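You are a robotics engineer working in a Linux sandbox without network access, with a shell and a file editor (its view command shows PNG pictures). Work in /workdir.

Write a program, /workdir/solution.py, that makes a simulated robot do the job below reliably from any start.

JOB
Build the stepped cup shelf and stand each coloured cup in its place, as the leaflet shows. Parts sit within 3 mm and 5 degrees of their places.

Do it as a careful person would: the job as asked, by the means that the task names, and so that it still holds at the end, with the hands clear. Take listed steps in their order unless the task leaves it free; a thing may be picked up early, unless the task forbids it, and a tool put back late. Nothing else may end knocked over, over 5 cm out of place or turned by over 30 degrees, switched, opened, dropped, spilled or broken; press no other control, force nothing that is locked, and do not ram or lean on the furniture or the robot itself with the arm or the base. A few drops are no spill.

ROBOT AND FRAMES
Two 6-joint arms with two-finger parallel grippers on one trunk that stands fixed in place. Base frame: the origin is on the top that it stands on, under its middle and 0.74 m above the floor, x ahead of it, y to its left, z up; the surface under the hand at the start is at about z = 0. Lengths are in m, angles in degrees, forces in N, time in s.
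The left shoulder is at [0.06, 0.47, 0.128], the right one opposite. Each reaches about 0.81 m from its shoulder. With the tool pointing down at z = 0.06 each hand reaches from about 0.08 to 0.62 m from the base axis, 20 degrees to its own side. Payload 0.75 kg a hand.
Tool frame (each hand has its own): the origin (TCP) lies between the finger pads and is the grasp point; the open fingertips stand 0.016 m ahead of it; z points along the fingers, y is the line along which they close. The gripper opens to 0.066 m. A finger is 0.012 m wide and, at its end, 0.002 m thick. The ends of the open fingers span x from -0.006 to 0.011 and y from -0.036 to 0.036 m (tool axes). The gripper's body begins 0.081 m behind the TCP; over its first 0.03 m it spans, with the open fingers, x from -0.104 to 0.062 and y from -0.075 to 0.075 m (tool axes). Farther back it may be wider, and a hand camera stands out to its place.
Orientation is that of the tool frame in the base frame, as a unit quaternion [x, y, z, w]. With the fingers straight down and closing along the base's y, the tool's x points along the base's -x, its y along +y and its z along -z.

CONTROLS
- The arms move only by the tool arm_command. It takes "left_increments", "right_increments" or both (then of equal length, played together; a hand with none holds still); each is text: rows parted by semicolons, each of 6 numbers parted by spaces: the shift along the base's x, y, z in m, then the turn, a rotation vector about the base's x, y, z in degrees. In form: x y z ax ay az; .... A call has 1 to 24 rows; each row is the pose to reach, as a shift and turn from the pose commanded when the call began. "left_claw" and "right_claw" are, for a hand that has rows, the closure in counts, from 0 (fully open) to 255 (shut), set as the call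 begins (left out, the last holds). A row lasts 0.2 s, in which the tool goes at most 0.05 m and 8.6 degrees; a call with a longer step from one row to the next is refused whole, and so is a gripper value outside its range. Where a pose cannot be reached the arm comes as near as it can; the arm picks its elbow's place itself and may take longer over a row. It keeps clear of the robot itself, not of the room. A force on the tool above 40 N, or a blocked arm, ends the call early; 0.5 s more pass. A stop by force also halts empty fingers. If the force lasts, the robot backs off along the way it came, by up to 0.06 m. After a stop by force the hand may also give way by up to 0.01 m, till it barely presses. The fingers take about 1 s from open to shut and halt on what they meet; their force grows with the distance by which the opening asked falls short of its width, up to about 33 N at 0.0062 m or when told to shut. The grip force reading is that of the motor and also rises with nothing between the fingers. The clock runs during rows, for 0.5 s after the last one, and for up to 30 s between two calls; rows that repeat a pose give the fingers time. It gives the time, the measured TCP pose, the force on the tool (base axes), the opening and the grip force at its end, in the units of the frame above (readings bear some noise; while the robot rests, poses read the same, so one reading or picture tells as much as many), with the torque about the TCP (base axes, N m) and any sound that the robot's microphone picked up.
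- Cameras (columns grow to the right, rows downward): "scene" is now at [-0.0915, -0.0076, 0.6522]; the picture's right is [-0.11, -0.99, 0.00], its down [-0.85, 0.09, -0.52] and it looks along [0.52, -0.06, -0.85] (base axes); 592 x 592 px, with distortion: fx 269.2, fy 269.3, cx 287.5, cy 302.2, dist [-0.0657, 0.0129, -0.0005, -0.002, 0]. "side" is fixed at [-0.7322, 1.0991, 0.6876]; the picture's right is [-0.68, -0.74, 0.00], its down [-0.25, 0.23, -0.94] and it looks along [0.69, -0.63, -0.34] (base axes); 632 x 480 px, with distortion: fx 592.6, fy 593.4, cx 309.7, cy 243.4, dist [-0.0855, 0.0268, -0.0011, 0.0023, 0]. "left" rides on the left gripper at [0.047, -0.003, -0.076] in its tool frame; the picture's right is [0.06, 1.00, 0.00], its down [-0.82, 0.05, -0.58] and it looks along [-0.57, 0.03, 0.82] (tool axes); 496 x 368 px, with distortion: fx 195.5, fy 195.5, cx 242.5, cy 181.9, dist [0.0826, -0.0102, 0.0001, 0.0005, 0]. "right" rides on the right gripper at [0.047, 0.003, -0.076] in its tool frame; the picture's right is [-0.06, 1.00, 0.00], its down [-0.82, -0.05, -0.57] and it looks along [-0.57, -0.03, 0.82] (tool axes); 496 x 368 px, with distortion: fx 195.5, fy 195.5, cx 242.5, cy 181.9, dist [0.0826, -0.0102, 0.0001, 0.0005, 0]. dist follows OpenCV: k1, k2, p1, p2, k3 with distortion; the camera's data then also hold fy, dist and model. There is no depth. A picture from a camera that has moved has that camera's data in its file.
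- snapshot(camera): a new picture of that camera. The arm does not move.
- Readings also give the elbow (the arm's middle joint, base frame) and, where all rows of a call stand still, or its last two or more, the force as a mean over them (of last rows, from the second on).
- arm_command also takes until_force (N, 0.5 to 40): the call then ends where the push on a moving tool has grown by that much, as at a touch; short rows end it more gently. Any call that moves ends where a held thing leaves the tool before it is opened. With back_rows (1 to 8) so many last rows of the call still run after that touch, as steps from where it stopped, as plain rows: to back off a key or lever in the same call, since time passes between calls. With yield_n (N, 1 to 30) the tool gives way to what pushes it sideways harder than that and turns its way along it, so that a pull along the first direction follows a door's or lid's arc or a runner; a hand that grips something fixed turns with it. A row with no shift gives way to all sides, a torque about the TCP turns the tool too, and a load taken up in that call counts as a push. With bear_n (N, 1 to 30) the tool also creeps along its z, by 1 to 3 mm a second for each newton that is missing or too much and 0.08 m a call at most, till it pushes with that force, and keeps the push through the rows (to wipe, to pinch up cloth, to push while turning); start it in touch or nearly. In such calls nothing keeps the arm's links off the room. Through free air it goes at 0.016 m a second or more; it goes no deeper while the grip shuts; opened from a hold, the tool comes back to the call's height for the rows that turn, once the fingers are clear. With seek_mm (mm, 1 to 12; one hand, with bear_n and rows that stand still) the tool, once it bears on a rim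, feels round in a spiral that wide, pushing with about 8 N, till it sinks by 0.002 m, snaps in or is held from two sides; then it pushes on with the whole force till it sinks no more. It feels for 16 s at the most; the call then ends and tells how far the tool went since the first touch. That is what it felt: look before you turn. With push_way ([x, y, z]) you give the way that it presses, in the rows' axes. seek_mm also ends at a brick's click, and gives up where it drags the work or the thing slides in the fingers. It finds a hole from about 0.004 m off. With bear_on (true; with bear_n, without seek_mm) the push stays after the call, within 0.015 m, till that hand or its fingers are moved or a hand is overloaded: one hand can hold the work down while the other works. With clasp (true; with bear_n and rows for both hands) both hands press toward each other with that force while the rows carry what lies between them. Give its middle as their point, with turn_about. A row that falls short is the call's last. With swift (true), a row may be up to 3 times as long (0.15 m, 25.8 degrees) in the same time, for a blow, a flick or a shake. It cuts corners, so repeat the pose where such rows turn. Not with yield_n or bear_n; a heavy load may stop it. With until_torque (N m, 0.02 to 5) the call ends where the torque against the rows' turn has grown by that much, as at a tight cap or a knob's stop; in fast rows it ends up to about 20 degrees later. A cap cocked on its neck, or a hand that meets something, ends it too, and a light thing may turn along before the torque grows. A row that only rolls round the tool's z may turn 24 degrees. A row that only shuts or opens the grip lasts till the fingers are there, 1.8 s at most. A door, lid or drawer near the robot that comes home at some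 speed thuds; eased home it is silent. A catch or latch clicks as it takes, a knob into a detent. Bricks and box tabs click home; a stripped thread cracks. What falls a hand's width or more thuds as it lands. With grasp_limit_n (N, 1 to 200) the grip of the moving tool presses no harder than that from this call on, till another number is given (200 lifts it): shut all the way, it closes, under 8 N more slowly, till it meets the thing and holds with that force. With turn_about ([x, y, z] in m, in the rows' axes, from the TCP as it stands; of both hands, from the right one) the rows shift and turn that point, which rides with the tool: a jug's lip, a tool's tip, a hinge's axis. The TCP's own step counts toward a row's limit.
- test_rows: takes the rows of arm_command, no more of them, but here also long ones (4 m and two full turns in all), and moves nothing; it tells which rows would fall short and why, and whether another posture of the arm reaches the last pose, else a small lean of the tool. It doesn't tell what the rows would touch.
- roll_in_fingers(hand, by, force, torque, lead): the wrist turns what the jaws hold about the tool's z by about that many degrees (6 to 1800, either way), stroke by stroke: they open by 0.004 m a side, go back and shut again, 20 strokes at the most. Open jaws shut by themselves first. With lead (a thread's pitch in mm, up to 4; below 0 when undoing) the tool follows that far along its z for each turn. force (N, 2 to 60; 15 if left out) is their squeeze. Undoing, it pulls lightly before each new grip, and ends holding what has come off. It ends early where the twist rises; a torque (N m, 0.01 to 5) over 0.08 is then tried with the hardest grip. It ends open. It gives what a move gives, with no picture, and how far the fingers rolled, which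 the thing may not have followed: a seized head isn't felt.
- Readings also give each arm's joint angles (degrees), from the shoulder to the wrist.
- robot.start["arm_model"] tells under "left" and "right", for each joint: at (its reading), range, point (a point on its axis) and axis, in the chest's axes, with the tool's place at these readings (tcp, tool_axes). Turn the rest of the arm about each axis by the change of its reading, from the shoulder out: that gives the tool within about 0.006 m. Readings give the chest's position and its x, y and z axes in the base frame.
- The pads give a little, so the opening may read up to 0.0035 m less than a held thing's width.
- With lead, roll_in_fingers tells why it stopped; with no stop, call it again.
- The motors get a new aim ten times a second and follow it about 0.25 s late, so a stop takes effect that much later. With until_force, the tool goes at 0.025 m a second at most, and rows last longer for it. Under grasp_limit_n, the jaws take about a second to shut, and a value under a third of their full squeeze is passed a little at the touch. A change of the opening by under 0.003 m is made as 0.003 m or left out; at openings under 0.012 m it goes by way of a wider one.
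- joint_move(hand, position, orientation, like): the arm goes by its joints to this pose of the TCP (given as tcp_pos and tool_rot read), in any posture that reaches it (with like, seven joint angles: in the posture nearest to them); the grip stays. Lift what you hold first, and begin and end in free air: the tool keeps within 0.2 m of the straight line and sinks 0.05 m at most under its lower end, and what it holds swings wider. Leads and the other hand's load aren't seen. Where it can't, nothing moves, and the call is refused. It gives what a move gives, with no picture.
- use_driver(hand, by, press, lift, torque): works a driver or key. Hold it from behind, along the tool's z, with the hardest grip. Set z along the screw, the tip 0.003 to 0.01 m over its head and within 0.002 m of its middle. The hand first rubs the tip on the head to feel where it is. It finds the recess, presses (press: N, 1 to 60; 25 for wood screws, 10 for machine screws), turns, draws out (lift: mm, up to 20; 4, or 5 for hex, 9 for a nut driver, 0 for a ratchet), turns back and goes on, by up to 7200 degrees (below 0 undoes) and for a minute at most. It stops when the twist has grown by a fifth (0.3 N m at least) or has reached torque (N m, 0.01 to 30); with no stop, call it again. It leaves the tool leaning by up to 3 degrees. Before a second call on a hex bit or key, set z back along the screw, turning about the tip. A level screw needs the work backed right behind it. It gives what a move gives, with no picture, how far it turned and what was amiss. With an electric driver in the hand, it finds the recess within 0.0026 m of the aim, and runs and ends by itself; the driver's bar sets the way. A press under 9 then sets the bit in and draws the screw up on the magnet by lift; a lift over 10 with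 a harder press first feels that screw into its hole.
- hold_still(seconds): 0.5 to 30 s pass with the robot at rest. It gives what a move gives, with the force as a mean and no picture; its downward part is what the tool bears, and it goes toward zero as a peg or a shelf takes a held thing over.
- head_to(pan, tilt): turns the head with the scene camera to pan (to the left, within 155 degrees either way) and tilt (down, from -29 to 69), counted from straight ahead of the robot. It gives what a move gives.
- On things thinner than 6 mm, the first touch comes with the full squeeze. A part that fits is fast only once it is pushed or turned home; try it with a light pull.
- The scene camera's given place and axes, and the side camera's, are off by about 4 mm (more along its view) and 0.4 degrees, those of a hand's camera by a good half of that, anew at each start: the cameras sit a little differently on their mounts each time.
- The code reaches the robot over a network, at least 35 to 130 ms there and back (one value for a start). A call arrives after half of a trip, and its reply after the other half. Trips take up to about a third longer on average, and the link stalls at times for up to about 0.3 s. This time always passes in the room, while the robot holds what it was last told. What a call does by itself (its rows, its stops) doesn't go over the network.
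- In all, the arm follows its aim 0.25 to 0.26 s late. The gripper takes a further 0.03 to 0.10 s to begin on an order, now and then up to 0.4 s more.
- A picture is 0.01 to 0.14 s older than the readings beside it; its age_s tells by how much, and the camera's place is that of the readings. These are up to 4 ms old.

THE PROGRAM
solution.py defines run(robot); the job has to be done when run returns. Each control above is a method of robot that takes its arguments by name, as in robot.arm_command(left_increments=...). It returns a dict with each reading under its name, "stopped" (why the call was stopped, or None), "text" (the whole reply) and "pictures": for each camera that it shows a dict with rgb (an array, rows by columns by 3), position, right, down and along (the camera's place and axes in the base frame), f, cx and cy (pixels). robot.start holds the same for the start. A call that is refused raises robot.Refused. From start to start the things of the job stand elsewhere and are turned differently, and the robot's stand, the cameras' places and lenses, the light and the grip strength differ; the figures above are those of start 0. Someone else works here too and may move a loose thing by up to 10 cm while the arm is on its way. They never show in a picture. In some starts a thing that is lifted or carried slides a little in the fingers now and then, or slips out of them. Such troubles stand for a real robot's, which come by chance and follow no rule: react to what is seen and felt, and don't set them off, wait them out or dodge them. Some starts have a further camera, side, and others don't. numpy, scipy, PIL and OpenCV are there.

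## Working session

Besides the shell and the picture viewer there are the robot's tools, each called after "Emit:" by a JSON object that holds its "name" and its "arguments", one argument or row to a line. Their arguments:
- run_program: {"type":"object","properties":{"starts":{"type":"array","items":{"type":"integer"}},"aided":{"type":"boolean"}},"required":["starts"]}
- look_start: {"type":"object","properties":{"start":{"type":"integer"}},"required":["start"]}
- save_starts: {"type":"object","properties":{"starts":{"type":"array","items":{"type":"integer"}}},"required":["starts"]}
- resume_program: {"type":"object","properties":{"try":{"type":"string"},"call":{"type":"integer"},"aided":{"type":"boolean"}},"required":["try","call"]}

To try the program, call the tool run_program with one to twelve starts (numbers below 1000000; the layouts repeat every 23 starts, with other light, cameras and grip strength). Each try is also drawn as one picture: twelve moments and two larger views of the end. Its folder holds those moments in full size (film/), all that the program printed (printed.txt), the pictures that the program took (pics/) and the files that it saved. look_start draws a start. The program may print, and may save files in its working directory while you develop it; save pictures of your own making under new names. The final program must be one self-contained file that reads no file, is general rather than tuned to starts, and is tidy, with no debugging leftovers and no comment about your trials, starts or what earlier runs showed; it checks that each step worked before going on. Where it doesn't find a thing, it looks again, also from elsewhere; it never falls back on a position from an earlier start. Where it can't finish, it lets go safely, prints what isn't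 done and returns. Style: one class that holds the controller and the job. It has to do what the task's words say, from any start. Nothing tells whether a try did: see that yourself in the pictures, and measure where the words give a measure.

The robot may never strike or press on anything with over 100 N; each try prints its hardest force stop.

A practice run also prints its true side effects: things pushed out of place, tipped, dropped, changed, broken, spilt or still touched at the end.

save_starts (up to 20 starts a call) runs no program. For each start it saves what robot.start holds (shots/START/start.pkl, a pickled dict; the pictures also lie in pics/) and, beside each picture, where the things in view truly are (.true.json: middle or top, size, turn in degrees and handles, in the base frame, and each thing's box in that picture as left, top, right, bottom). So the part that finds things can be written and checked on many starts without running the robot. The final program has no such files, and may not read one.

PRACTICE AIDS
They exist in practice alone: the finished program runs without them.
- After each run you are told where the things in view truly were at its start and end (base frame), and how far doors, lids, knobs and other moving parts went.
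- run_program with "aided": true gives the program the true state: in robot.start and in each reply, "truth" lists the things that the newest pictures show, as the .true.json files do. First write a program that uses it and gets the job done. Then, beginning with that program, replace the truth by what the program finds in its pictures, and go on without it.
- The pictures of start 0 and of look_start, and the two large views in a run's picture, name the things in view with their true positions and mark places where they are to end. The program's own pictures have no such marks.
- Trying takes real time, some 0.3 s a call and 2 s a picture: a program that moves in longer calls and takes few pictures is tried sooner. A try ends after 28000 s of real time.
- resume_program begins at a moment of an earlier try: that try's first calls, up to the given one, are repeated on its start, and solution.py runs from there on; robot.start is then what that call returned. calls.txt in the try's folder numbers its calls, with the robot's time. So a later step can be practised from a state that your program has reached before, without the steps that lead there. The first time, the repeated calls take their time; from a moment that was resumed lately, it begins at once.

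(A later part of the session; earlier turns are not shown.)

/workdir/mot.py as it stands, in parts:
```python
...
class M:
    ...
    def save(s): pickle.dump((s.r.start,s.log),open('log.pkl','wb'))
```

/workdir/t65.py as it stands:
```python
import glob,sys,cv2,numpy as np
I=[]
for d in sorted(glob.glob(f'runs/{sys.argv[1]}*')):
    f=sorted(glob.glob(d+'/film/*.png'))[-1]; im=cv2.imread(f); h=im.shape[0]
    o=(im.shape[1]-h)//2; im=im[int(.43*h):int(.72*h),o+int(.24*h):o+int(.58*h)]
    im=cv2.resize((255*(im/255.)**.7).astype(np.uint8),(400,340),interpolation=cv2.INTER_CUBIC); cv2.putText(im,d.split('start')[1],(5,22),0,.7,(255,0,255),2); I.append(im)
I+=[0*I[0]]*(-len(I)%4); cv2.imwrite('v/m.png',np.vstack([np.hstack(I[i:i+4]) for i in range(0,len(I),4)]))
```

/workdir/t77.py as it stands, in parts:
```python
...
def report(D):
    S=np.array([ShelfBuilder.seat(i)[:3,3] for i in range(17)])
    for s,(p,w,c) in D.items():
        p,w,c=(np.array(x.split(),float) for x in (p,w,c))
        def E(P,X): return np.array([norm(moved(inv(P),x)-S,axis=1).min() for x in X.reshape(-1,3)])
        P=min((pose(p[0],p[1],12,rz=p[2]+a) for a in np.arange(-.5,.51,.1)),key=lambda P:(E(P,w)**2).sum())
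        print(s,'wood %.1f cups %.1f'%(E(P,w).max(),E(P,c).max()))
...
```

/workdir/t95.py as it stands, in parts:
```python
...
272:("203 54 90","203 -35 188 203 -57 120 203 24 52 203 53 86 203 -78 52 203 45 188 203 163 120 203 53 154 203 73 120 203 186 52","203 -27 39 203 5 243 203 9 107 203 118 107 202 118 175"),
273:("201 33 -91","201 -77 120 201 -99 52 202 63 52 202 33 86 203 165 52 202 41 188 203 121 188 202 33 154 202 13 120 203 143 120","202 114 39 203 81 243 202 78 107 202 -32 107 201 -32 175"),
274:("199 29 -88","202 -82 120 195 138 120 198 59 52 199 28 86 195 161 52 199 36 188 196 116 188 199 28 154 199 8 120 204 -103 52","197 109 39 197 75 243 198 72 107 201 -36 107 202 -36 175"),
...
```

Emit:
{"name": "resume_program", "arguments": {
  "try": "052_start277",
  "call": 453
}}

```text
start 277: the program ran to its end; ended at 784 s after 0 calls; force stops 0; side effects: curio board0 is still touched; picture: runs/059_start277/film.png
truly, at the start (base frame, m): shelf plinth middle [0.32, -0.027, 0.012], turned -92.0 degrees; shelf upright middle [0.395, 0.34, 0.044], turned -87.0 degrees; shelf upright middle [0.397, 0.29, 0.044], turned -87.0 degrees; shelf upright middle [0.4, 0.24, 0.044], turned -87.0 degrees; glazed cup middle [0.604, 0.291, 0.015], turned 127.0 degrees; glazed cup middle [0.171, 0.091, 0.015], turned -159.0 degrees; long shelf board middle [0.158, -0.131, 0.006], turned -95.0 degrees; shelf upright middle [0.403, 0.19, 0.044], turned -87.0 degrees; shelf upright middle [0.482, 0.345, 0.044], turned -87.0 degrees; shelf upright middle [0.485, 0.295, 0.044], turned -87.0 degrees; glazed cup middle [0.268, 0.414, 0.015], turned 25.0 degrees; glazed cup middle [0.451, 0.027, 0.015], turned 59.0 degrees; medium shelf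 board middle [0.219, -0.43, 0.006], turned -93.0 degrees; shelf upright middle [0.488, 0.245, 0.044], turned -87.0 degrees; shelf upright middle [0.491, 0.195, 0.044], turned -87.0 degrees; glazed cup middle [0.22, 0.233, 0.015], turned 131.0 degrees
truly, at the end (base frame, m): shelf plinth middle [0.204, 0.03, 0.012], turned -91.0 degrees; shelf upright middle [0.394, 0.341, 0.044], turned -87.0 degrees; shelf upright middle [0.201, -0.103, 0.052], turned -91.0 degrees; shelf upright middle [0.205, 0.059, 0.052], turned -92.0 degrees; glazed cup middle [0.205, 0.11, 0.039], turned 48.0 degrees; glazed cup middle [0.204, -0.021, 0.039], turned -103.0 degrees; long shelf board middle [0.117, -0.187, 0.058], turned -29.0 degrees; shelf upright middle [0.207, 0.161, 0.052], turned -91.0 degrees; shelf upright middle [0.482, 0.345, 0.044], turned -87.0 degrees; shelf upright middle [0.485, 0.295, 0.044], turned -87.0 degrees; glazed cup middle [0.268, 0.414, 0.015], turned 25.0 degrees; glazed cup middle [0.451, 0.027, 0.015], turned 59.0 degrees; medium shelf board middle [0.337, -0.059, 0.006], turned -90.0 degrees; shelf upright middle [0.487, 0.245, 0.044], turned -87.0 degrees; shelf upright middle [0.49, 0.195, 0.044], turned -87.0 degrees; glazed cup middle [0.218, 0.26, 0.015], turned 132.0 degrees
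None
t: 783.6
right_tcp_pos: [0.116, -0.1811, 0.0672]
right_tool_rot: [0.98, -0.199, 0.026, -0.007]
right_contact_force: [-0.7, 1.0, -5.1]
right_mean force: [-0.76, 0.28, -4.86]
right_wrist_torque: [0.02, -0.02, -0.05]
right_width: 0.0574
right_grasp_force: 32.3
right_joint angles: [81.0, -3.5, 0.0, 126.8, -3.6, 56.1, -74.0]
right_elbow: [0.066, -0.4301, 0.4312]
right joints allow a turn about the tool's z of: [250.0, -100.0]
```

```bash
cd /workdir && cp final_052.py solution.py && cmp solution.py runs/053_start289/solution.py && echo restored
```

```text
restored
```

Emit:
{"name": "run_program", "arguments": {
  "starts": [290,291,292,293,294,295,296,297,298,299,300,301]
}}

```text
start 290: the program ran to its end; ended at 1202 s after 650 calls; force stops 0; side effects: none; picture: runs/060_start290/film.png
truly, at the start (base frame, m): shelf plinth middle [0.344, 0.023, 0.012], turned -91.0 degrees; shelf upright middle [0.36, 0.374, 0.044], turned -90.0 degrees; shelf upright middle [0.36, 0.324, 0.044], turned -90.0 degrees; shelf upright middle [0.36, 0.274, 0.044], turned -90.0 degrees; glazed cup middle [0.094, 0.293, 0.015], turned -80.0 degrees; glazed cup middle [0.256, 0.221, 0.015], turned -6.0 degrees; long shelf board middle [0.306, -0.223, 0.018], turned -11.0 degrees; shelf upright middle [0.36, 0.224, 0.044], turned -90.0 degrees; shelf upright middle [0.448, 0.373, 0.044], turned -90.0 degrees; shelf upright middle [0.448, 0.323, 0.044], turned -90.0 degrees; glazed cup middle [0.242, 0.464, 0.015], turned 1.0 degrees; glazed cup middle [0.455, 0.074, 0.015], turned -15.0 degrees; medium shelf board middle [0.381, -0.482, 0.006], turned -83.0 degrees; shelf upright middle [0.448, 0.273, 0.044], turned -90.0 degrees; shelf upright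 middle [0.448, 0.223, 0.044], turned -90.0 degrees; glazed cup middle [0.073, 0.207, 0.015], turned 99.0 degrees
truly, at the end (base frame, m): shelf plinth middle [0.203, 0.033, 0.012], turned -89.0 degrees; shelf upright middle [0.206, -0.078, 0.12], turned -89.0 degrees; shelf upright middle [0.201, 0.142, 0.12], turned -89.0 degrees; shelf upright middle [0.203, 0.063, 0.052], turned 91.0 degrees; glazed cup middle [0.202, 0.114, 0.039], turned -63.0 degrees; glazed cup middle [0.204, -0.017, 0.039], turned -50.0 degrees; long shelf board middle [0.204, 0.032, 0.086], turned -89.0 degrees; shelf upright middle [0.201, 0.165, 0.052], turned 91.0 degrees; shelf upright middle [0.203, 0.04, 0.188], turned 91.0 degrees; shelf upright middle [0.202, 0.12, 0.188], turned 91.0 degrees; glazed cup middle [0.203, 0.077, 0.107], turned -89.0 degrees; glazed cup middle [0.205, -0.034, 0.107], turned -43.0 degrees; medium shelf board middle [0.204, 0.032, 0.154], turned -89.0 degrees; shelf upright middle [0.204, 0.012, 0.12], turned -89.0 degrees; shelf upright middle [0.206, -0.099, 0.052], turned -89.0 degrees; glazed cup middle [0.206, -0.033, 0.175], turned 27.0 degrees
The shelf is built, with the cups in their places.

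start 291: the program ran to its end; ended at 1273 s after 677 calls; force stops 0; side effects: none; picture: runs/060_start291/film.png
truly, at the start (base frame, m): shelf plinth middle [0.302, 0.041, 0.012], turned 94.0 degrees; shelf upright middle [0.363, 0.438, 0.044], turned -82.0 degrees; shelf upright middle [0.37, 0.389, 0.044], turned -82.0 degrees; shelf upright middle [0.377, 0.339, 0.044], turned -82.0 degrees; glazed cup middle [0.187, 0.292, 0.015], turned -126.0 degrees; glazed cup middle [0.103, 0.303, 0.015], turned 111.0 degrees; long shelf board middle [0.447, -0.272, 0.015], turned -178.0 degrees; shelf upright middle [0.384, 0.29, 0.044], turned -82.0 degrees; shelf upright middle [0.451, 0.45, 0.044], turned -82.0 degrees; shelf upright middle [0.457, 0.401, 0.044], turned -82.0 degrees; glazed cup middle [0.186, -0.041, 0.015], turned -11.0 degrees; glazed cup middle [0.162, 0.031, 0.015], turned -17.0 degrees; medium shelf board middle [0.349, -0.349, 0.018], turned -3.0 degrees; shelf upright middle [0.464, 0.351, 0.044], turned -82.0 degrees; shelf upright middle [0.471, 0.302, 0.044], turned -82.0 degrees; glazed cup middle [0.118, 0.123, 0.015], turned 69.0 degrees
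truly, at the end (base frame, m): shelf plinth middle [0.206, 0.05, 0.012], turned 90.0 degrees; shelf upright middle [0.206, 0.159, 0.12], turned -90.0 degrees; shelf upright middle [0.207, -0.061, 0.12], turned 90.0 degrees; shelf upright middle [0.207, 0.02, 0.052], turned 90.0 degrees; glazed cup middle [0.207, -0.03, 0.039], turned -140.0 degrees; glazed cup middle [0.205, 0.101, 0.039], turned 128.0 degrees; long shelf board middle [0.207, 0.049, 0.086], turned 90.0 degrees; shelf upright middle [0.208, -0.082, 0.052], turned 90.0 degrees; shelf upright middle [0.207, 0.041, 0.188], turned 90.0 degrees; shelf upright middle [0.207, -0.039, 0.188], turned 90.0 degrees; glazed cup middle [0.206, 0.004, 0.107], turned -10.0 degrees; glazed cup middle [0.206, 0.115, 0.107], turned -43.0 degrees; medium shelf board middle [0.207, 0.049, 0.154], turned 90.0 degrees; shelf upright middle [0.207, 0.069, 0.12], turned 90.0 degrees; shelf upright middle [0.206, 0.182, 0.052], turned -90.0 degrees; glazed cup middle [0.207, 0.114, 0.175], turned 116.0 degrees
The shelf is built, with the cups in their places.

start 292: the program ran to its end; ended at 983 s after 576 calls; force stops 0; side effects: none; picture: runs/060_start292/film.png
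truly, at the start (base frame, m): shelf plinth middle [0.22, 0.026, 0.012], turned 103.0 degrees; shelf upright middle [0.419, 0.355, 0.044], turned -84.0 degrees; shelf upright middle [0.425, 0.306, 0.044], turned -84.0 degrees; shelf upright middle [0.43, 0.256, 0.044], turned -84.0 degrees; glazed cup middle [0.45, -0.026, 0.015], turned 44.0 degrees; glazed cup middle [0.305, 0.273, 0.015], turned 155.0 degrees; long shelf board middle [0.257, -0.309, 0.018], turned -5.0 degrees; shelf upright middle [0.436, 0.206, 0.044], turned -84.0 degrees; shelf upright middle [0.507, 0.365, 0.044], turned -84.0 degrees; shelf upright middle [0.512, 0.316, 0.044], turned -84.0 degrees; glazed cup middle [0.204, 0.388, 0.015], turned -66.0 degrees; glazed cup middle [0.35, 0.101, 0.015], turned -13.0 degrees; medium shelf board middle [0.395, -0.544, 0.006], turned 155.0 degrees; shelf upright middle [0.518, 0.266, 0.044], turned -84.0 degrees; shelf upright middle [0.523, 0.216, 0.044], turned -84.0 degrees; glazed cup middle [0.199, 0.271, 0.015], turned -80.0 degrees
truly, at the end (base frame, m): shelf plinth middle [0.202, 0.045, 0.012], turned 90.0 degrees; shelf upright middle [0.201, 0.064, 0.12], turned -90.0 degrees; shelf upright middle [0.202, 0.176, 0.052], turned -90.0 degrees; shelf upright middle [0.201, 0.014, 0.052], turned -90.0 degrees; glazed cup middle [0.201, -0.036, 0.039], turned 89.0 degrees; glazed cup middle [0.202, 0.095, 0.039], turned 109.0 degrees; long shelf board middle [0.201, 0.044, 0.086], turned 90.0 degrees; shelf upright middle [0.201, -0.088, 0.052], turned -90.0 degrees; shelf upright middle [0.201, 0.036, 0.188], turned -90.0 degrees; shelf upright middle [0.201, -0.044, 0.188], turned -90.0 degrees; glazed cup middle [0.201, -0.001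, 0.107], turned -111.0 degrees; glazed cup middle [0.201, 0.109, 0.107], turned -13.0 degrees; medium shelf board middle [0.201, 0.044, 0.154], turned 90.0 degrees; shelf upright middle [0.201, 0.154, 0.12], turned -90.0 degrees; shelf upright middle [0.2, -0.066, 0.12], turned -90.0 degrees; glazed cup middle [0.201, 0.109, 0.175], turned -96.0 degrees
The shelf is built, with the cups in their places.

start 293: the program ran to its end; ended at 1303 s after 666 calls; force stops 0; side effects: none; picture: runs/060_start293/film.png
truly, at the start (base frame, m): shelf plinth middle [0.292, 0.042, 0.012], turned -86.0 degrees; shelf upright middle [0.411, 0.436, 0.044], turned -94.0 degrees; shelf upright middle [0.408, 0.386, 0.044], turned -94.0 degrees; shelf upright middle [0.405, 0.336, 0.044], turned -94.0 degrees; glazed cup middle [0.158, 0.131, 0.015], turned -165.0 degrees; glazed cup middle [0.371, 0.529, 0.015], turned -140.0 degrees; long shelf board middle [0.366, -0.266, 0.018], turned 12.0 degrees; shelf upright middle [0.401, 0.286, 0.044], turned -94.0 degrees; shelf upright middle [0.499, 0.431, 0.044], turned -94.0 degrees; shelf upright middle [0.496, 0.381, 0.044], turned -94.0 degrees; glazed cup middle [0.197, 0.359, 0.015], turned -169.0 degrees; glazed cup middle [0.304, 0.334, 0.015], turned 31.0 degrees; medium shelf board middle [0.349, -0.412, 0.016], turned -139.0 degrees; shelf upright middle [0.492, 0.331, 0.044], turned -94.0 degrees; shelf upright middle [0.489, 0.281, 0.044], turned -94.0 degrees; glazed cup middle [0.222, 0.283, 0.015], turned 31.0 degrees
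truly, at the end (base frame, m): shelf plinth middle [0.203, 0.026, 0.012], turned -91.0 degrees; shelf upright middle [0.205, 0.115, 0.188], turned -91.0 degrees; shelf upright middle [0.206, 0.136, 0.12], turned -91.0 degrees; shelf upright middle [0.204, 0.056, 0.052], turned -91.0 degrees; glazed cup middle [0.204, 0.108, 0.039], turned -168.0 degrees; glazed cup middle [0.205, 0.074, 0.243], turned 143.0 degrees; long shelf board middle [0.203, 0.026, 0.086], turned -91.0 degrees; shelf upright middle [0.206, 0.158, 0.052], turned -91.0 degrees; shelf upright middle [0.203, 0.035, 0.188], turned 89.0 degrees; shelf upright middle [0.2, -0.084, 0.12], turned -91.0 degrees; glazed cup middle [0.203, 0.071, 0.107], turned 160.0 degrees; glazed cup middle [0.201, -0.039, 0.107], turned -30.0 degrees; medium shelf board middle [0.203, 0.026, 0.154], turned -91.0 degrees; shelf upright middle [0.203, 0.006, 0.12], turned -91.0 degrees; shelf upright middle [0.2, -0.106, 0.052], turned -91.0 degrees; glazed cup middle [0.202, -0.039, 0.175], turned -88.0 degrees
The shelf is built, with the cups in their places.

start 294: the program ran to its end; ended at 1103 s after 528 calls; force stops 0; side effects: none; picture: runs/060_start294/film.png
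truly, at the start (base frame, m): shelf plinth middle [0.245, -0.153, 0.012], turned 3.0 degrees; shelf upright middle [0.401, 0.324, 0.044], turned -89.0 degrees; shelf upright middle [0.402, 0.274, 0.044], turned -89.0 degrees; shelf upright middle [0.403, 0.224, 0.044], turned -89.0 degrees; glazed cup middle [0.27, 0.442, 0.015], turned 124.0 degrees; glazed cup middle [0.188, 0.09, 0.015], turned 133.0 degrees; long shelf board middle [0.365, -0.408, 0.018], turned 2.0 degrees; shelf upright middle [0.404, 0.174, 0.044], turned -89.0 degrees; shelf upright middle [0.489, 0.326, 0.044], turned -89.0 degrees; shelf upright middle [0.49, 0.276, 0.044], turned -89.0 degrees; glazed cup middle [0.281, 0.069, 0.015], turned -30.0 degrees; glazed cup middle [0.345, -0.036, 0.015], turned -116.0 degrees; medium shelf board middle [0.314, -0.518, 0.017], turned -6.0 degrees; shelf upright middle [0.491, 0.226, 0.044], turned -89.0 degrees; shelf upright middle [0.491, 0.176, 0.044], turned -89.0 degrees; glazed cup middle [0.446, 0.448, 0.015], turned -45.0 degrees
truly, at the end (base frame, m): shelf plinth middle [0.158, 0.027, 0.012], turned -89.0 degrees; shelf upright middle [0.158, 0.006, 0.12], turned 91.0 degrees; shelf upright middle [0.159, -0.106, 0.052], turned 91.0 degrees; shelf upright middle [0.157, 0.056, 0.052], turned 91.0 degrees; glazed cup middle [0.156, 0.108, 0.039], turned 66.0 degrees; glazed cup middle [0.158, -0.024, 0.039], turned 43.0 degrees; long shelf board middle [0.157, 0.026, 0.086], turned -89.0 degrees; shelf upright middle [0.156, 0.158, 0.052], turned 91.0 degrees; shelf upright middle [0.158, 0.034, 0.188], turned -90.0 degrees; shelf upright middle [0.157, 0.114, 0.188], turned -89.0 degrees; glazed cup middle [0.158, 0.07, 0.107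], turned -14.0 degrees; glazed cup middle [0.158, -0.039, 0.107], turned -114.0 degrees; medium shelf board middle [0.158, 0.026, 0.154], turned -89.0 degrees; shelf upright middle [0.159, -0.084, 0.12], turned -89.0 degrees; shelf upright middle [0.157, 0.136, 0.12], turned -90.0 degrees; glazed cup middle [0.158, -0.038, 0.175], turned -46.0 degrees
The shelf is built, with the cups in their places.

start 295: the program ran to its end; ended at 1130 s after 752 calls; force stops 0; side effects: none; picture: runs/060_start295/film.png
truly, at the start (base frame, m): shelf plinth middle [0.33, -0.02, 0.012], turned 180.0 degrees; shelf upright middle [0.366, 0.435, 0.044], turned -91.0 degrees; shelf upright middle [0.365, 0.385, 0.044], turned -91.0 degrees; shelf upright middle [0.364, 0.335, 0.044], turned -91.0 degrees; glazed cup middle [0.624, 0.342, 0.015], turned -134.0 degrees; glazed cup middle [0.329, 0.544, 0.015], turned 66.0 degrees; long shelf board middle [0.251, -0.25, 0.018], turned 5.0 degrees; shelf upright middle [0.363, 0.285, 0.044], turned -91.0 degrees; shelf upright middle [0.454, 0.433, 0.044], turned -91.0 degrees; shelf upright middle [0.453, 0.383, 0.044], turned -91.0 degrees; glazed cup middle [0.421, 0.106, 0.015], turned 48.0 degrees; glazed cup middle [0.253, 0.093, 0.015], turned -39.0 degrees; medium shelf board middle [0.51, -0.409, 0.006], turned 180.0 degrees; shelf upright middle [0.452, 0.333, 0.044], turned -91.0 degrees; shelf upright middle [0.451, 0.283, 0.044], turned -91.0 degrees; glazed cup middle [0.216, 0.353, 0.015], turned 180.0 degrees
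truly, at the end (base frame, m): shelf plinth middle [0.205, 0.053, 0.012], turned 89.0 degrees; shelf upright middle [0.204, -0.036, 0.188], turned -91.0 degrees; shelf upright middle [0.204, -0.058, 0.12], turned 89.0 degrees; shelf upright middle [0.204, 0.022, 0.052], turned -91.0 degrees; glazed cup middle [0.204, -0.028, 0.039], turned 166.0 degrees; glazed cup middle [0.204, 0.005, 0.243], turned 34.0 degrees; long shelf board middle [0.205, 0.052, 0.086], turned 89.0 degrees; shelf upright middle [0.203, -0.08, 0.052], turned -91.0 degrees; shelf upright middle [0.205, 0.044, 0.188], turned 89.0 degrees; shelf upright middle [0.207, 0.162, 0.12], turned 89.0 degrees; glazed cup middle [0.204, 0.007, 0.107], turned 19.0 degrees; glazed cup middle [0.206, 0.116, 0.107], turned -70.0 degrees; medium shelf board middle [0.205, 0.052, 0.154], turned 89.0 degrees; shelf upright middle [0.206, 0.072, 0.12], turned 89.0 degrees; shelf upright middle [0.207, 0.184, 0.052], turned -91.0 degrees; glazed cup middle [0.206, 0.118, 0.175], turned 148.0 degrees
The shelf is built, with the cups in their places.

start 296: the program ran to its end; ended at 1143 s after 582 calls; force stops 0; side effects: none; picture: runs/060_start296/film.png
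truly, at the start (base frame, m): shelf plinth middle [0.352, -0.029, 0.012], turned -90.0 degrees; shelf upright middle [0.396, 0.325, 0.044], turned -90.0 degrees; shelf upright middle [0.396, 0.275, 0.044], turned -90.0 degrees; shelf upright middle [0.396, 0.225, 0.044], turned -90.0 degrees; glazed cup middle [0.254, 0.026, 0.015], turned 89.0 degrees; glazed cup middle [0.293, 0.413, 0.015], turned 130.0 degrees; long shelf board middle [0.19, -0.179, 0.006], turned 85.0 degrees; shelf upright middle [0.396, 0.175, 0.044], turned -90.0 degrees; shelf upright middle [0.484, 0.325, 0.044], turned -90.0 degrees; shelf upright middle [0.484, 0.275, 0.044], turned -90.0 degrees; glazed cup middle [0.188, 0.02, 0.015], turned 1.0 degrees; glazed cup middle [0.444, 0.066, 0.015], turned -81.0 degrees; medium shelf board middle [0.482, -0.492, 0.006], turned -135.0 degrees; shelf upright middle [0.484, 0.225, 0.044], turned -90.0 degrees; shelf upright middle [0.484, 0.175, 0.044], turned -90.0 degrees; glazed cup middle [0.133, 0.308, 0.015], turned -7.0 degrees
truly, at the end (base frame, m): shelf plinth middle [0.201, 0.033, 0.012], turned -91.0 degrees; shelf upright middle [0.201, -0.077, 0.12], turned -91.0 degrees; shelf upright middle [0.2, -0.099, 0.052], turned -91.0 degrees; shelf upright middle [0.202, 0.063, 0.052], turned -91.0 degrees; glazed cup middle [0.203, 0.114, 0.039], turned 29.0 degrees; glazed cup middle [0.203, 0.081, 0.243], turned 69.0 degrees; long shelf board middle [0.202, 0.033, 0.086], turned -91.0 degrees; shelf upright middle [0.203, 0.165, 0.052], turned -91.0 degrees; shelf upright middle [0.202, 0.041, 0.188], turned -91.0 degrees; shelf upright middle [0.203, 0.121, 0.188], turned -91.0 degrees; glazed cup middle [0.203, 0.078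, 0.107], turned 44.0 degrees; glazed cup middle [0.201, -0.031, 0.107], turned -111.0 degrees; medium shelf board middle [0.202, 0.033, 0.154], turned -91.0 degrees; shelf upright middle [0.202, 0.013, 0.12], turned -91.0 degrees; shelf upright middle [0.204, 0.143, 0.12], turned -91.0 degrees; glazed cup middle [0.201, -0.032, 0.175], turned -128.0 degrees
The shelf is built, with the cups in their places.

start 297: the program ran to its end; ended at 1212 s after 803 calls; force stops 0; side effects: none; picture: runs/060_start297/film.png
truly, at the start (base frame, m): shelf plinth middle [0.348, 0.069, 0.012], turned -90.0 degrees; shelf upright middle [0.42, 0.445, 0.044], turned -92.0 degrees; shelf upright middle [0.418, 0.395, 0.044], turned -92.0 degrees; shelf upright middle [0.417, 0.345, 0.044], turned -92.0 degrees; glazed cup middle [0.281, 0.386, 0.015], turned 133.0 degrees; glazed cup middle [0.204, 0.31, 0.015], turned -62.0 degrees; long shelf board middle [0.408, -0.254, 0.018], turned -4.0 degrees; shelf upright middle [0.416, 0.295, 0.044], turned -92.0 degrees; shelf upright middle [0.508, 0.442, 0.044], turned -92.0 degrees; shelf upright middle [0.506, 0.392, 0.044], turned -92.0 degrees; glazed cup middle [0.211, 0.553, 0.015], turned 115.0 degrees; glazed cup middle [0.458, -0.058, 0.015], turned 100.0 degrees; medium shelf board middle [0.52, -0.441, 0.006], turned -11.0 degrees; shelf upright middle [0.505, 0.342, 0.044], turned -92.0 degrees; shelf upright middle [0.504, 0.292, 0.044], turned -92.0 degrees; glazed cup middle [0.273, 0.296, 0.015], turned 92.0 degrees
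truly, at the end (base frame, m): shelf plinth middle [0.2, 0.029, 0.012], turned -89.0 degrees; shelf upright middle [0.203, -0.082, 0.12], turned 91.0 degrees; shelf upright middle [0.199, 0.138, 0.12], turned 91.0 degrees; shelf upright middle [0.2, 0.058, 0.052], turned 91.0 degrees; glazed cup middle [0.197, 0.11, 0.039], turned 45.0 degrees; glazed cup middle [0.201, 0.077, 0.243], turned -90.0 degrees; long shelf board middle [0.201, 0.028, 0.086], turned -89.0 degrees; shelf upright middle [0.198, 0.16, 0.052], turned 91.0 degrees; shelf upright middle [0.201, 0.036, 0.188], turned -89.0 degrees; shelf upright middle [0.2, 0.116, 0.188], turned -89.0 degrees; glazed cup middle [0.2, 0.073, 0.107], turned 27.0 degrees; glazed cup middle [0.202, -0.038, 0.107], turned 133.0 degrees; medium shelf board middle [0.201, 0.028, 0.154], turned -89.0 degrees; shelf upright middle [0.201, 0.008, 0.12], turned -89.0 degrees; shelf upright middle [0.203, -0.104, 0.052], turned -89.0 degrees; glazed cup middle [0.203, -0.036, 0.175], turned 152.0 degrees
The shelf is built, with the cups in their places.

start 298: the program ran to its end; ended at 1241 s after 587 calls; force stops 0; side effects: none; picture: runs/060_start298/film.png
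truly, at the start (base frame, m): shelf plinth middle [0.351, -0.121, 0.012], turned -91.0 degrees; shelf upright middle [0.396, 0.225, 0.044], turned -90.0 degrees; shelf upright middle [0.396, 0.175, 0.044], turned -90.0 degrees; shelf upright middle [0.396, 0.125, 0.044], turned -90.0 degrees; glazed cup middle [0.197, 0.326, 0.015], turned 48.0 degrees; glazed cup middle [0.41, 0.335, 0.015], turned -46.0 degrees; long shelf board middle [0.223, -0.24, 0.006], turned 97.0 degrees; shelf upright middle [0.396, 0.075, 0.044], turned -90.0 degrees; shelf upright middle [0.484, 0.225, 0.044], turned -90.0 degrees; shelf upright middle [0.484, 0.175, 0.044], turned -90.0 degrees; glazed cup middle [0.168, -0.045, 0.015], turned 25.0 degrees; glazed cup middle [0.224, 0.073, 0.015], turned 17.0 degrees; medium shelf board middle [0.459, -0.586, 0.006], turned 89.0 degrees; shelf upright middle [0.484, 0.125, 0.044], turned -90.0 degrees; shelf upright middle [0.484, 0.075, 0.044], turned -90.0 degrees; glazed cup middle [0.275, 0.17, 0.015], turned -101.0 degrees
truly, at the end (base frame, m): shelf plinth middle [0.19, 0.029, 0.012], turned -85.0 degrees; shelf upright middle [0.179, 0.138, 0.12], turned 96.0 degrees; shelf upright middle [0.202, -0.103, 0.052], turned 95.0 degrees; shelf upright middle [0.187, 0.058, 0.052], turned 95.0 degrees; glazed cup middle [0.182, 0.11, 0.039], turned 25.0 degrees; glazed cup middle [0.184, 0.076, 0.243], turned -100.0 degrees; long shelf board middle [0.19, 0.028, 0.086], turned -85.0 degrees; shelf upright middle [0.177, 0.16, 0.052], turned 95.0 degrees; shelf upright middle [0.189, 0.036, 0.188], turned -84.0 degrees; shelf upright middle [0.181, 0.116, 0.188], turned -84.0 degrees; glazed cup middle [0.185, 0.074, 0.107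], turned -32.0 degrees; glazed cup middle [0.196, -0.036, 0.107], turned 58.0 degrees; medium shelf board middle [0.19, 0.028, 0.154], turned -84.0 degrees; shelf upright middle [0.2, -0.081, 0.12], turned -85.0 degrees; shelf upright middle [0.192, 0.008, 0.12], turned -85.0 degrees; glazed cup middle [0.196, -0.036, 0.175], turned -8.0 degrees
The shelf is built, with the cups in their places.

start 299: the program ran to its end; ended at 1159 s after 560 calls; force stops 0; side effects: none; picture: runs/060_start299/film.png
truly, at the start (base frame, m): shelf plinth middle [0.257, -0.046, 0.012], turned 2.0 degrees; shelf upright middle [0.423, 0.333, 0.044], turned -93.0 degrees; shelf upright middle [0.42, 0.283, 0.044], turned -93.0 degrees; shelf upright middle [0.417, 0.234, 0.044], turned -93.0 degrees; glazed cup middle [0.085, 0.06, 0.015], turned -143.0 degrees; glazed cup middle [0.319, 0.189, 0.015], turned -2.0 degrees; long shelf board middle [0.399, -0.362, 0.018], turned -4.0 degrees; shelf upright middle [0.414, 0.184, 0.044], turned -93.0 degrees; shelf upright middle [0.511, 0.328, 0.044], turned -93.0 degrees; shelf upright middle [0.508, 0.278, 0.044], turned -93.0 degrees; glazed cup middle [0.333, 0.375, 0.015], turned -89.0 degrees; glazed cup middle [0.291, 0.102, 0.015], turned -134.0 degrees; medium shelf board middle [0.409, -0.549, 0.013], turned 109.0 degrees; shelf upright middle [0.505, 0.228, 0.044], turned -93.0 degrees; shelf upright middle [0.502, 0.178, 0.044], turned -93.0 degrees; glazed cup middle [0.13, 0.292, 0.015], turned -81.0 degrees
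truly, at the end (base frame, m): shelf plinth middle [0.201, 0.029, 0.012], turned -91.0 degrees; shelf upright middle [0.199, -0.081, 0.12], turned 88.0 degrees; shelf upright middle [0.204, 0.138, 0.12], turned -91.0 degrees; shelf upright middle [0.202, 0.059, 0.052], turned 89.0 degrees; glazed cup middle [0.203, 0.109, 0.039], turned -115.0 degrees; glazed cup middle [0.203, 0.077, 0.243], turned -18.0 degrees; long shelf board middle [0.202, 0.028, 0.086], turned -92.0 degrees; shelf upright middle [0.205, 0.161, 0.052], turned -91.0 degrees; shelf upright middle [0.201, 0.037, 0.188], turned -91.0 degrees; shelf upright middle [0.204, 0.117, 0.188], turned -91.0 degrees; glazed cup middle [0.202, 0.074, 0.107], turned -133.0 degrees; glazed cup middle [0.2, -0.037, 0.107], turned -147.0 degrees; medium shelf board middle [0.201, 0.029, 0.154], turned -91.0 degrees; shelf upright middle [0.201, 0.008, 0.12], turned -91.0 degrees; shelf upright middle [0.198, -0.103, 0.052], turned -91.0 degrees; glazed cup middle [0.2, -0.036, 0.175], turned -9.0 degrees
The shelf is built, with the cups in their places.

start 300: the program ran to its end; ended at 1231 s after 745 calls; force stops 0; side effects: none; picture: runs/060_start300/film.png
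truly, at the start (base frame, m): shelf plinth middle [0.32, -0.027, 0.012], turned -92.0 degrees; shelf upright middle [0.395, 0.34, 0.044], turned -87.0 degrees; shelf upright middle [0.397, 0.29, 0.044], turned -87.0 degrees; shelf upright middle [0.4, 0.24, 0.044], turned -87.0 degrees; glazed cup middle [0.604, 0.291, 0.015], turned 127.0 degrees; glazed cup middle [0.171, 0.091, 0.015], turned -159.0 degrees; long shelf board middle [0.158, -0.131, 0.006], turned -95.0 degrees; shelf upright middle [0.403, 0.19, 0.044], turned -87.0 degrees; shelf upright middle [0.482, 0.345, 0.044], turned -87.0 degrees; shelf upright middle [0.485, 0.295, 0.044], turned -87.0 degrees; glazed cup middle [0.268, 0.414, 0.015], turned 25.0 degrees; glazed cup middle [0.451, 0.027, 0.015], turned 59.0 degrees; medium shelf board middle [0.219, -0.43, 0.006], turned -93.0 degrees; shelf upright middle [0.488, 0.245, 0.044], turned -87.0 degrees; shelf upright middle [0.491, 0.195, 0.044], turned -87.0 degrees; glazed cup middle [0.22, 0.233, 0.015], turned 131.0 degrees
truly, at the end (base frame, m): shelf plinth middle [0.205, 0.03, 0.012], turned -91.0 degrees; shelf upright middle [0.203, -0.081, 0.12], turned -91.0 degrees; shelf upright middle [0.203, -0.102, 0.052], turned 89.0 degrees; shelf upright middle [0.205, 0.06, 0.052], turned -91.0 degrees; glazed cup middle [0.206, 0.111, 0.039], turned 65.0 degrees; glazed cup middle [0.205, -0.022, 0.039], turned -145.0 degrees; long shelf board middle [0.205, 0.029, 0.086], turned -91.0 degrees; shelf upright middle [0.207, 0.162, 0.052], turned -91.0 degrees; shelf upright middle [0.206, 0.037, 0.188], turned -91.0 degrees; shelf upright middle [0.207, 0.117, 0.188], turned -91.0 degrees; glazed cup middle [0.206, 0.075, 0.107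], turned -36.0 degrees; glazed cup middle [0.205, -0.035, 0.107], turned 14.0 degrees; medium shelf board middle [0.205, 0.029, 0.154], turned -91.0 degrees; shelf upright middle [0.205, 0.009, 0.12], turned -91.0 degrees; shelf upright middle [0.207, 0.139, 0.12], turned -91.0 degrees; glazed cup middle [0.205, -0.035, 0.175], turned 113.0 degrees
The shelf is built, with the cups in their places.

start 301: the program ran to its end; ended at 1215 s after 595 calls; force stops 0; side effects: none; picture: runs/060_start301/film.png
truly, at the start (base frame, m): shelf plinth middle [0.34, -0.05, 0.012], turned -90.0 degrees; shelf upright middle [0.419, 0.323, 0.044], turned -90.0 degrees; shelf upright middle [0.419, 0.273, 0.044], turned -90.0 degrees; shelf upright middle [0.42, 0.223, 0.044], turned -90.0 degrees; glazed cup middle [0.214, 0.182, 0.015], turned 175.0 degrees; glazed cup middle [-0.006, 0.097, 0.015], turned -128.0 degrees; long shelf board middle [0.381, -0.35, 0.018], turned -5.0 degrees; shelf upright middle [0.42, 0.173, 0.044], turned -90.0 degrees; shelf upright middle [0.507, 0.323, 0.044], turned -90.0 degrees; shelf upright middle [0.507, 0.273, 0.044], turned -90.0 degrees; glazed cup middle [0.162, 0.079, 0.015], turned 103.0 degrees; glazed cup middle [0.288, 0.193, 0.015], turned -131.0 degrees; medium shelf board middle [0.283, -0.567, 0.006], turned 19.0 degrees; shelf upright middle [0.508, 0.223, 0.044], turned -90.0 degrees; shelf upright middle [0.508, 0.173, 0.044], turned -90.0 degrees; glazed cup middle [0.45, 0.032, 0.015], turned 71.0 degrees
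truly, at the end (base frame, m): shelf plinth middle [0.202, 0.026, 0.012], turned -91.0 degrees; shelf upright middle [0.199, -0.084, 0.12], turned 89.0 degrees; shelf upright middle [0.199, -0.106, 0.052], turned 89.0 degrees; shelf upright middle [0.202, 0.056, 0.052], turned -91.0 degrees; glazed cup middle [0.203, 0.108, 0.039], turned 118.0 degrees; glazed cup middle [0.201, -0.024, 0.039], turned -56.0 degrees; long shelf board middle [0.201, 0.026, 0.086], turned -91.0 degrees; shelf upright middle [0.204, 0.158, 0.052], turned 89.0 degrees; shelf upright middle [0.201, 0.034, 0.188], turned -91.0 degrees; shelf upright middle [0.203, 0.113, 0.188], turned -91.0 degrees; glazed cup middle [0.203, 0.071, 0.107], turned 84.0 degrees; glazed cup middle [0.201, -0.038, 0.107], turned -60.0 degrees; medium shelf board middle [0.201, 0.026, 0.154], turned -91.0 degrees; shelf upright middle [0.201, 0.006, 0.12], turned -91.0 degrees; shelf upright middle [0.203, 0.136, 0.12], turned -91.0 degrees; glazed cup middle [0.2, -0.038, 0.175], turned 40.0 degrees
The shelf is built, with the cups in their places.
```

```bash
cd /workdir && cat > t98.py <<'EOF'
from t77 import *
D={290:("203 33 -89","206 -78 120 201 142 120 203 63 52 204 32 86 201 165 52 203 40 188 202 120 188 204 32 154 204 12 120 206 -99 52","202 114 39 204 -17 39 203 77 107 205 -34 107 206 -33 175"),
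291:("206 50 90","206 159 120 207 -61 120 207 20 52 207 49 86 208 -82 52 207 41 188 207 -39 188 207 49 154 207 69 120 206 182 52","207 -30 39 205 101 39 206 4 107 206 115 107 207 114 175"),
292:("202 45 90","201 64 120 202 176 52 201 14 52 201 44 86 201 -88 52 201 36 188 201 -44 188 201 44 154 201 154 120 200 -66 120","201 -36 39 202 95 39 201 -1 107 201 109 107 201 109 175"),
293:("203 26 -91","205 115 188 206 136 120 204 56 52 203 26 86 206 158 52 203 35 188 200 -84 120 203 26 154 203 6 120 200 -106 52","204 108 39 205 74 243 203 71 107 201 -39 107 202 -39 175"),
294:("158 27 -89","158 6 120 159 -106 52 157 56 52 157 26 86 156 158 52 158 34 188 157 114 188 158 26 154 159 -84 120 157 136 120","156 108 39 158 -24 39 158 70 107 158 -39 107 158 -38 175"),
295:("205 53 89","204 -36 188 204 -58 120 204 22 52 205 52 86 203 -80 52 205 44 188 207 162 120 205 52 154 206 72 120 207 184 52","204 -28 39 204 5 243 204 7 107 206 116 107 206 118 175"),
296:("201 33 -91","201 -77 120 200 -99 52 202 63 52 202 33 86 203 165 52 202 41 188 203 121 188 202 33 154 202 13 120 204 143 120","203 114 39 203 81 243 203 78 107 201 -31 107 201 -32 175"),
297:("200 29 -89","203 -82 120 199 138 120 200 58 52 201 28 86 198 160 52 201 36 188 200 116 188 201 28 154 201 8 120 203 -104 52","197 110 39 201 77 243 200 73 107 202 -38 107 203 -36 175"),
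298:("190 29 -85","179 138 120 202 -103 52 187 58 52 190 28 86 177 160 52 189 36 188 181 116 188 190 28 154 200 -81 120 192 8 120","182 110 39 184 76 243 185 74 107 196 -36 107 196 -36 175"),
299:("201 29 -91","199 -81 120 204 138 120 202 59 52 202 28 86 205 161 52 201 37 188 204 117 188 201 29 154 201 8 120 198 -103 52","203 109 39 203 77 243 202 74 107 200 -37 107 200 -36 175"),
300:("205 30 -91","203 -81 120 203 -102 52 205 60 52 205 29 86 207 162 52 206 37 188 207 117 188 205 29 154 205 9 120 207 139 120","206 111 39 205 -22 39 206 75 107 205 -35 107 205 -35 175"),
301:("202 26 -91","199 -84 120 199 -106 52 202 56 52 201 26 86 204 158 52 201 34 188 203 113 188 201 26 154 201 6 120 203 136 120","203 108 39 201 -24 39 203 71 107 201 -38 107 200 -38 175")}
report(D)
EOF
python3 t98.py; grep -c joint_move runs/060*/calls.txt runs/052*/calls.txt | grep -v ':0'; python3 t65.py 060; cmp solution.py final_052.py && cmp solution.py runs/060_start301/solution.py && echo same; grep -nE "open\(|truth|pickle|imwrite|\.save\(|np\.load" solution.py; grep -n "print(" solution.py
```

```text
290 wood 1.4 cups 2.2
291 wood 1.5 cups 1.8
292 wood 1.9 cups 1.7
293 wood 1.0 cups 1.4
294 wood 1.4 cups 2.1
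295 wood 1.2 cups 2.0
296 wood 1.5 cups 1.4
297 wood 1.7 cups 2.3
298 wood 1.1 cups 1.6
299 wood 1.4 cups 1.3
300 wood 1.3 cups 1.4
301 wood 1.1 cups 1.3
runs/060_start291/calls.txt:1
runs/052_start277/calls.txt:2
same
1444:            print(f"Cannot go on: {error}.")
1452:        print(f"Steps not done: {', '.join(left)}" if left else "The shelf is built, with the cups in their places.")
```

View /workdir/v/m.png

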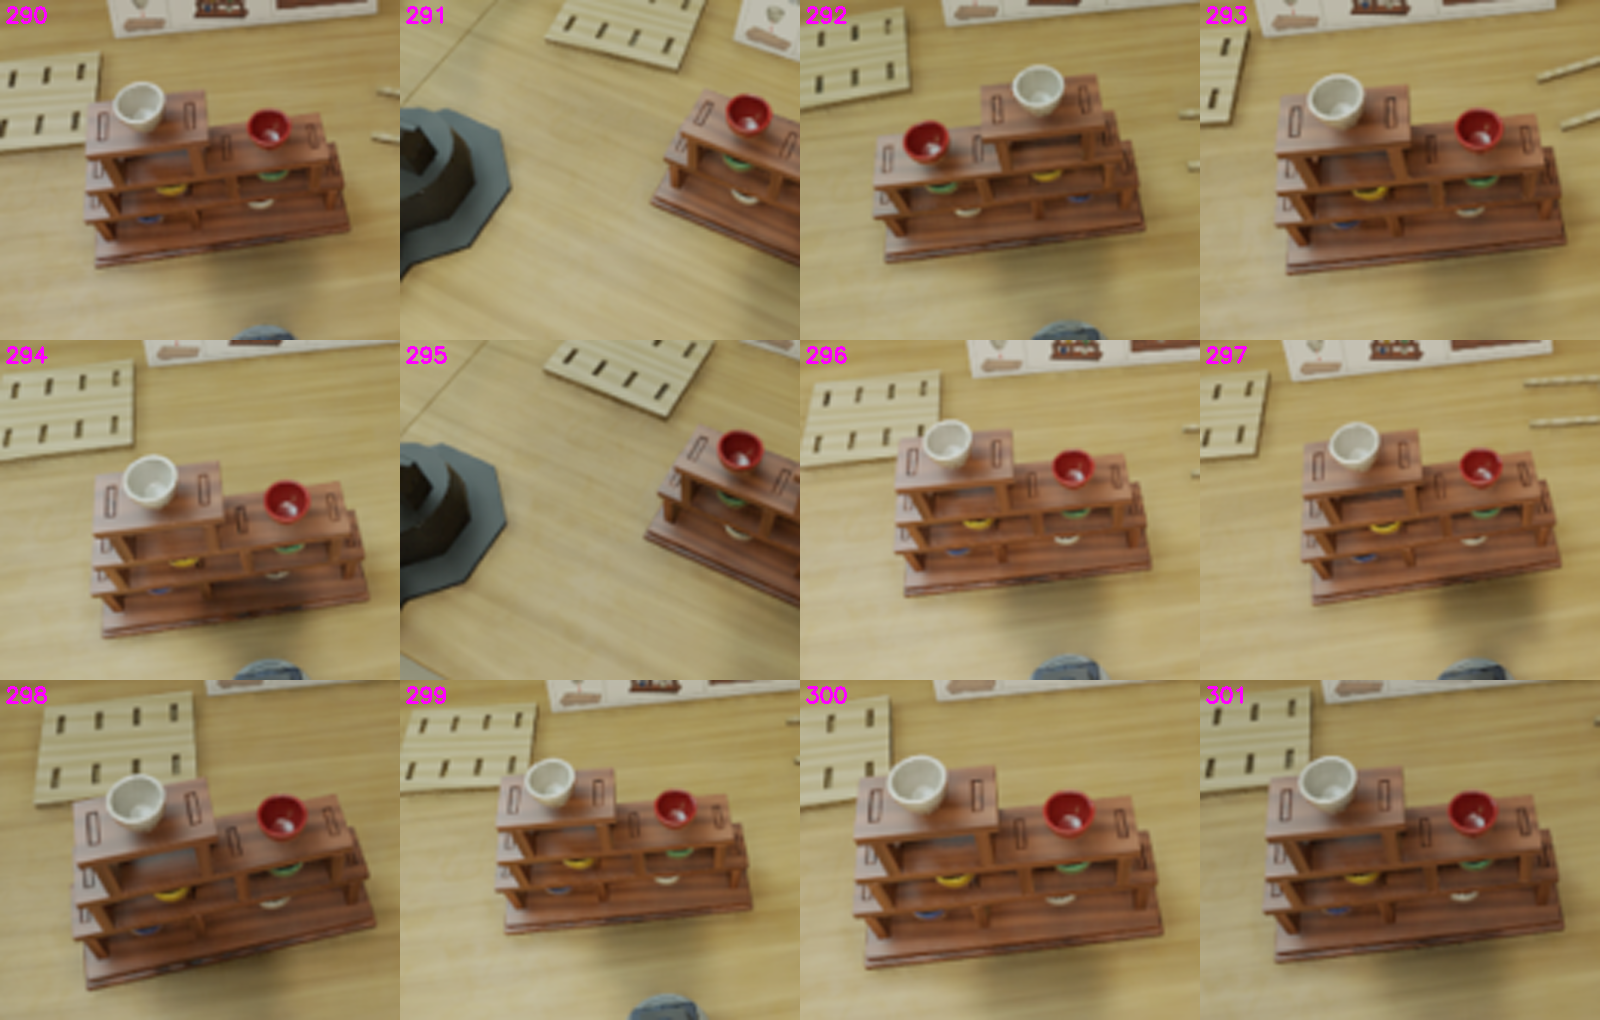

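```bash
cd /workdir && cat t65.py; ls runs/060_start291/film | tail -4; grep -n -B14 -A12 joint_move runs/060_start291/calls.txt | cut -d- -f2- | tr '\n' ';'; python3 - <<'EOF'
from PIL import Image
ims=[Image.open(f'runs/060_start{s}/film.png') for s in (291,295)]
print(ims[0].size)
w,h=ims[0].size
out=Image.new('RGB',(w,2*int(h*0.5)))
for i,im in enumerate(ims): out.paste(im.crop((0,h-int(h*0.5),w,h)),(0,i*int(h*0.5)))
out.save('v/ends.png')
EOF
```

```text
import glob,sys,cv2,numpy as np
I=[]
for d in sorted(glob.glob(f'runs/{sys.argv[1]}*')):
    f=sorted(glob.glob(d+'/film/*.png'))[-1]; im=cv2.imread(f); h=im.shape[0]
    o=(im.shape[1]-h)//2; im=im[int(.43*h):int(.72*h),o+int(.24*h):o+int(.58*h)]
    im=cv2.resize((255*(im/255.)**.7).astype(np.uint8),(400,340),interpolation=cv2.INTER_CUBIC); cv2.putText(im,d.split('start')[1],(5,22),0,.7,(255,0,255),2); I.append(im)
I+=[0*I[0]]*(-len(I)%4); cv2.imwrite('v/m.png',np.vstack([np.hstack(I[i:i+4]) for i in range(0,len(I),4)]))
08_822s.png
09_960s.png
10_1167s.png
11_1273s.png
508 930.9 s arm_command;509 933.5 s arm_command;510 933.5 s snapshot;511 938.5 s arm_command;512 938.6 s snapshot;513 942.4 s arm_command;514 942.5 s snapshot;515 946.8 s arm_command;516 948.3 s arm_command;517 950.2 s arm_command;518 951.8 s arm_command;519 954.0 s arm_command;520 959.5 s arm_command;521 962.7 s arm_command;522:522 963.5 s joint_move;523 969.2 s arm_command;524 971.8 s arm_command;525 971.9 s snapshot;526 976.9 s arm_command;527 977.0 s snapshot;528 980.6 s arm_command;529 982.0 s arm_command;530 982.1 s snapshot;531 986.5 s arm_command;532 988.0 s arm_command;533 990.2 s arm_command;534 995.7 s arm_command;(1280, 1000)
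```

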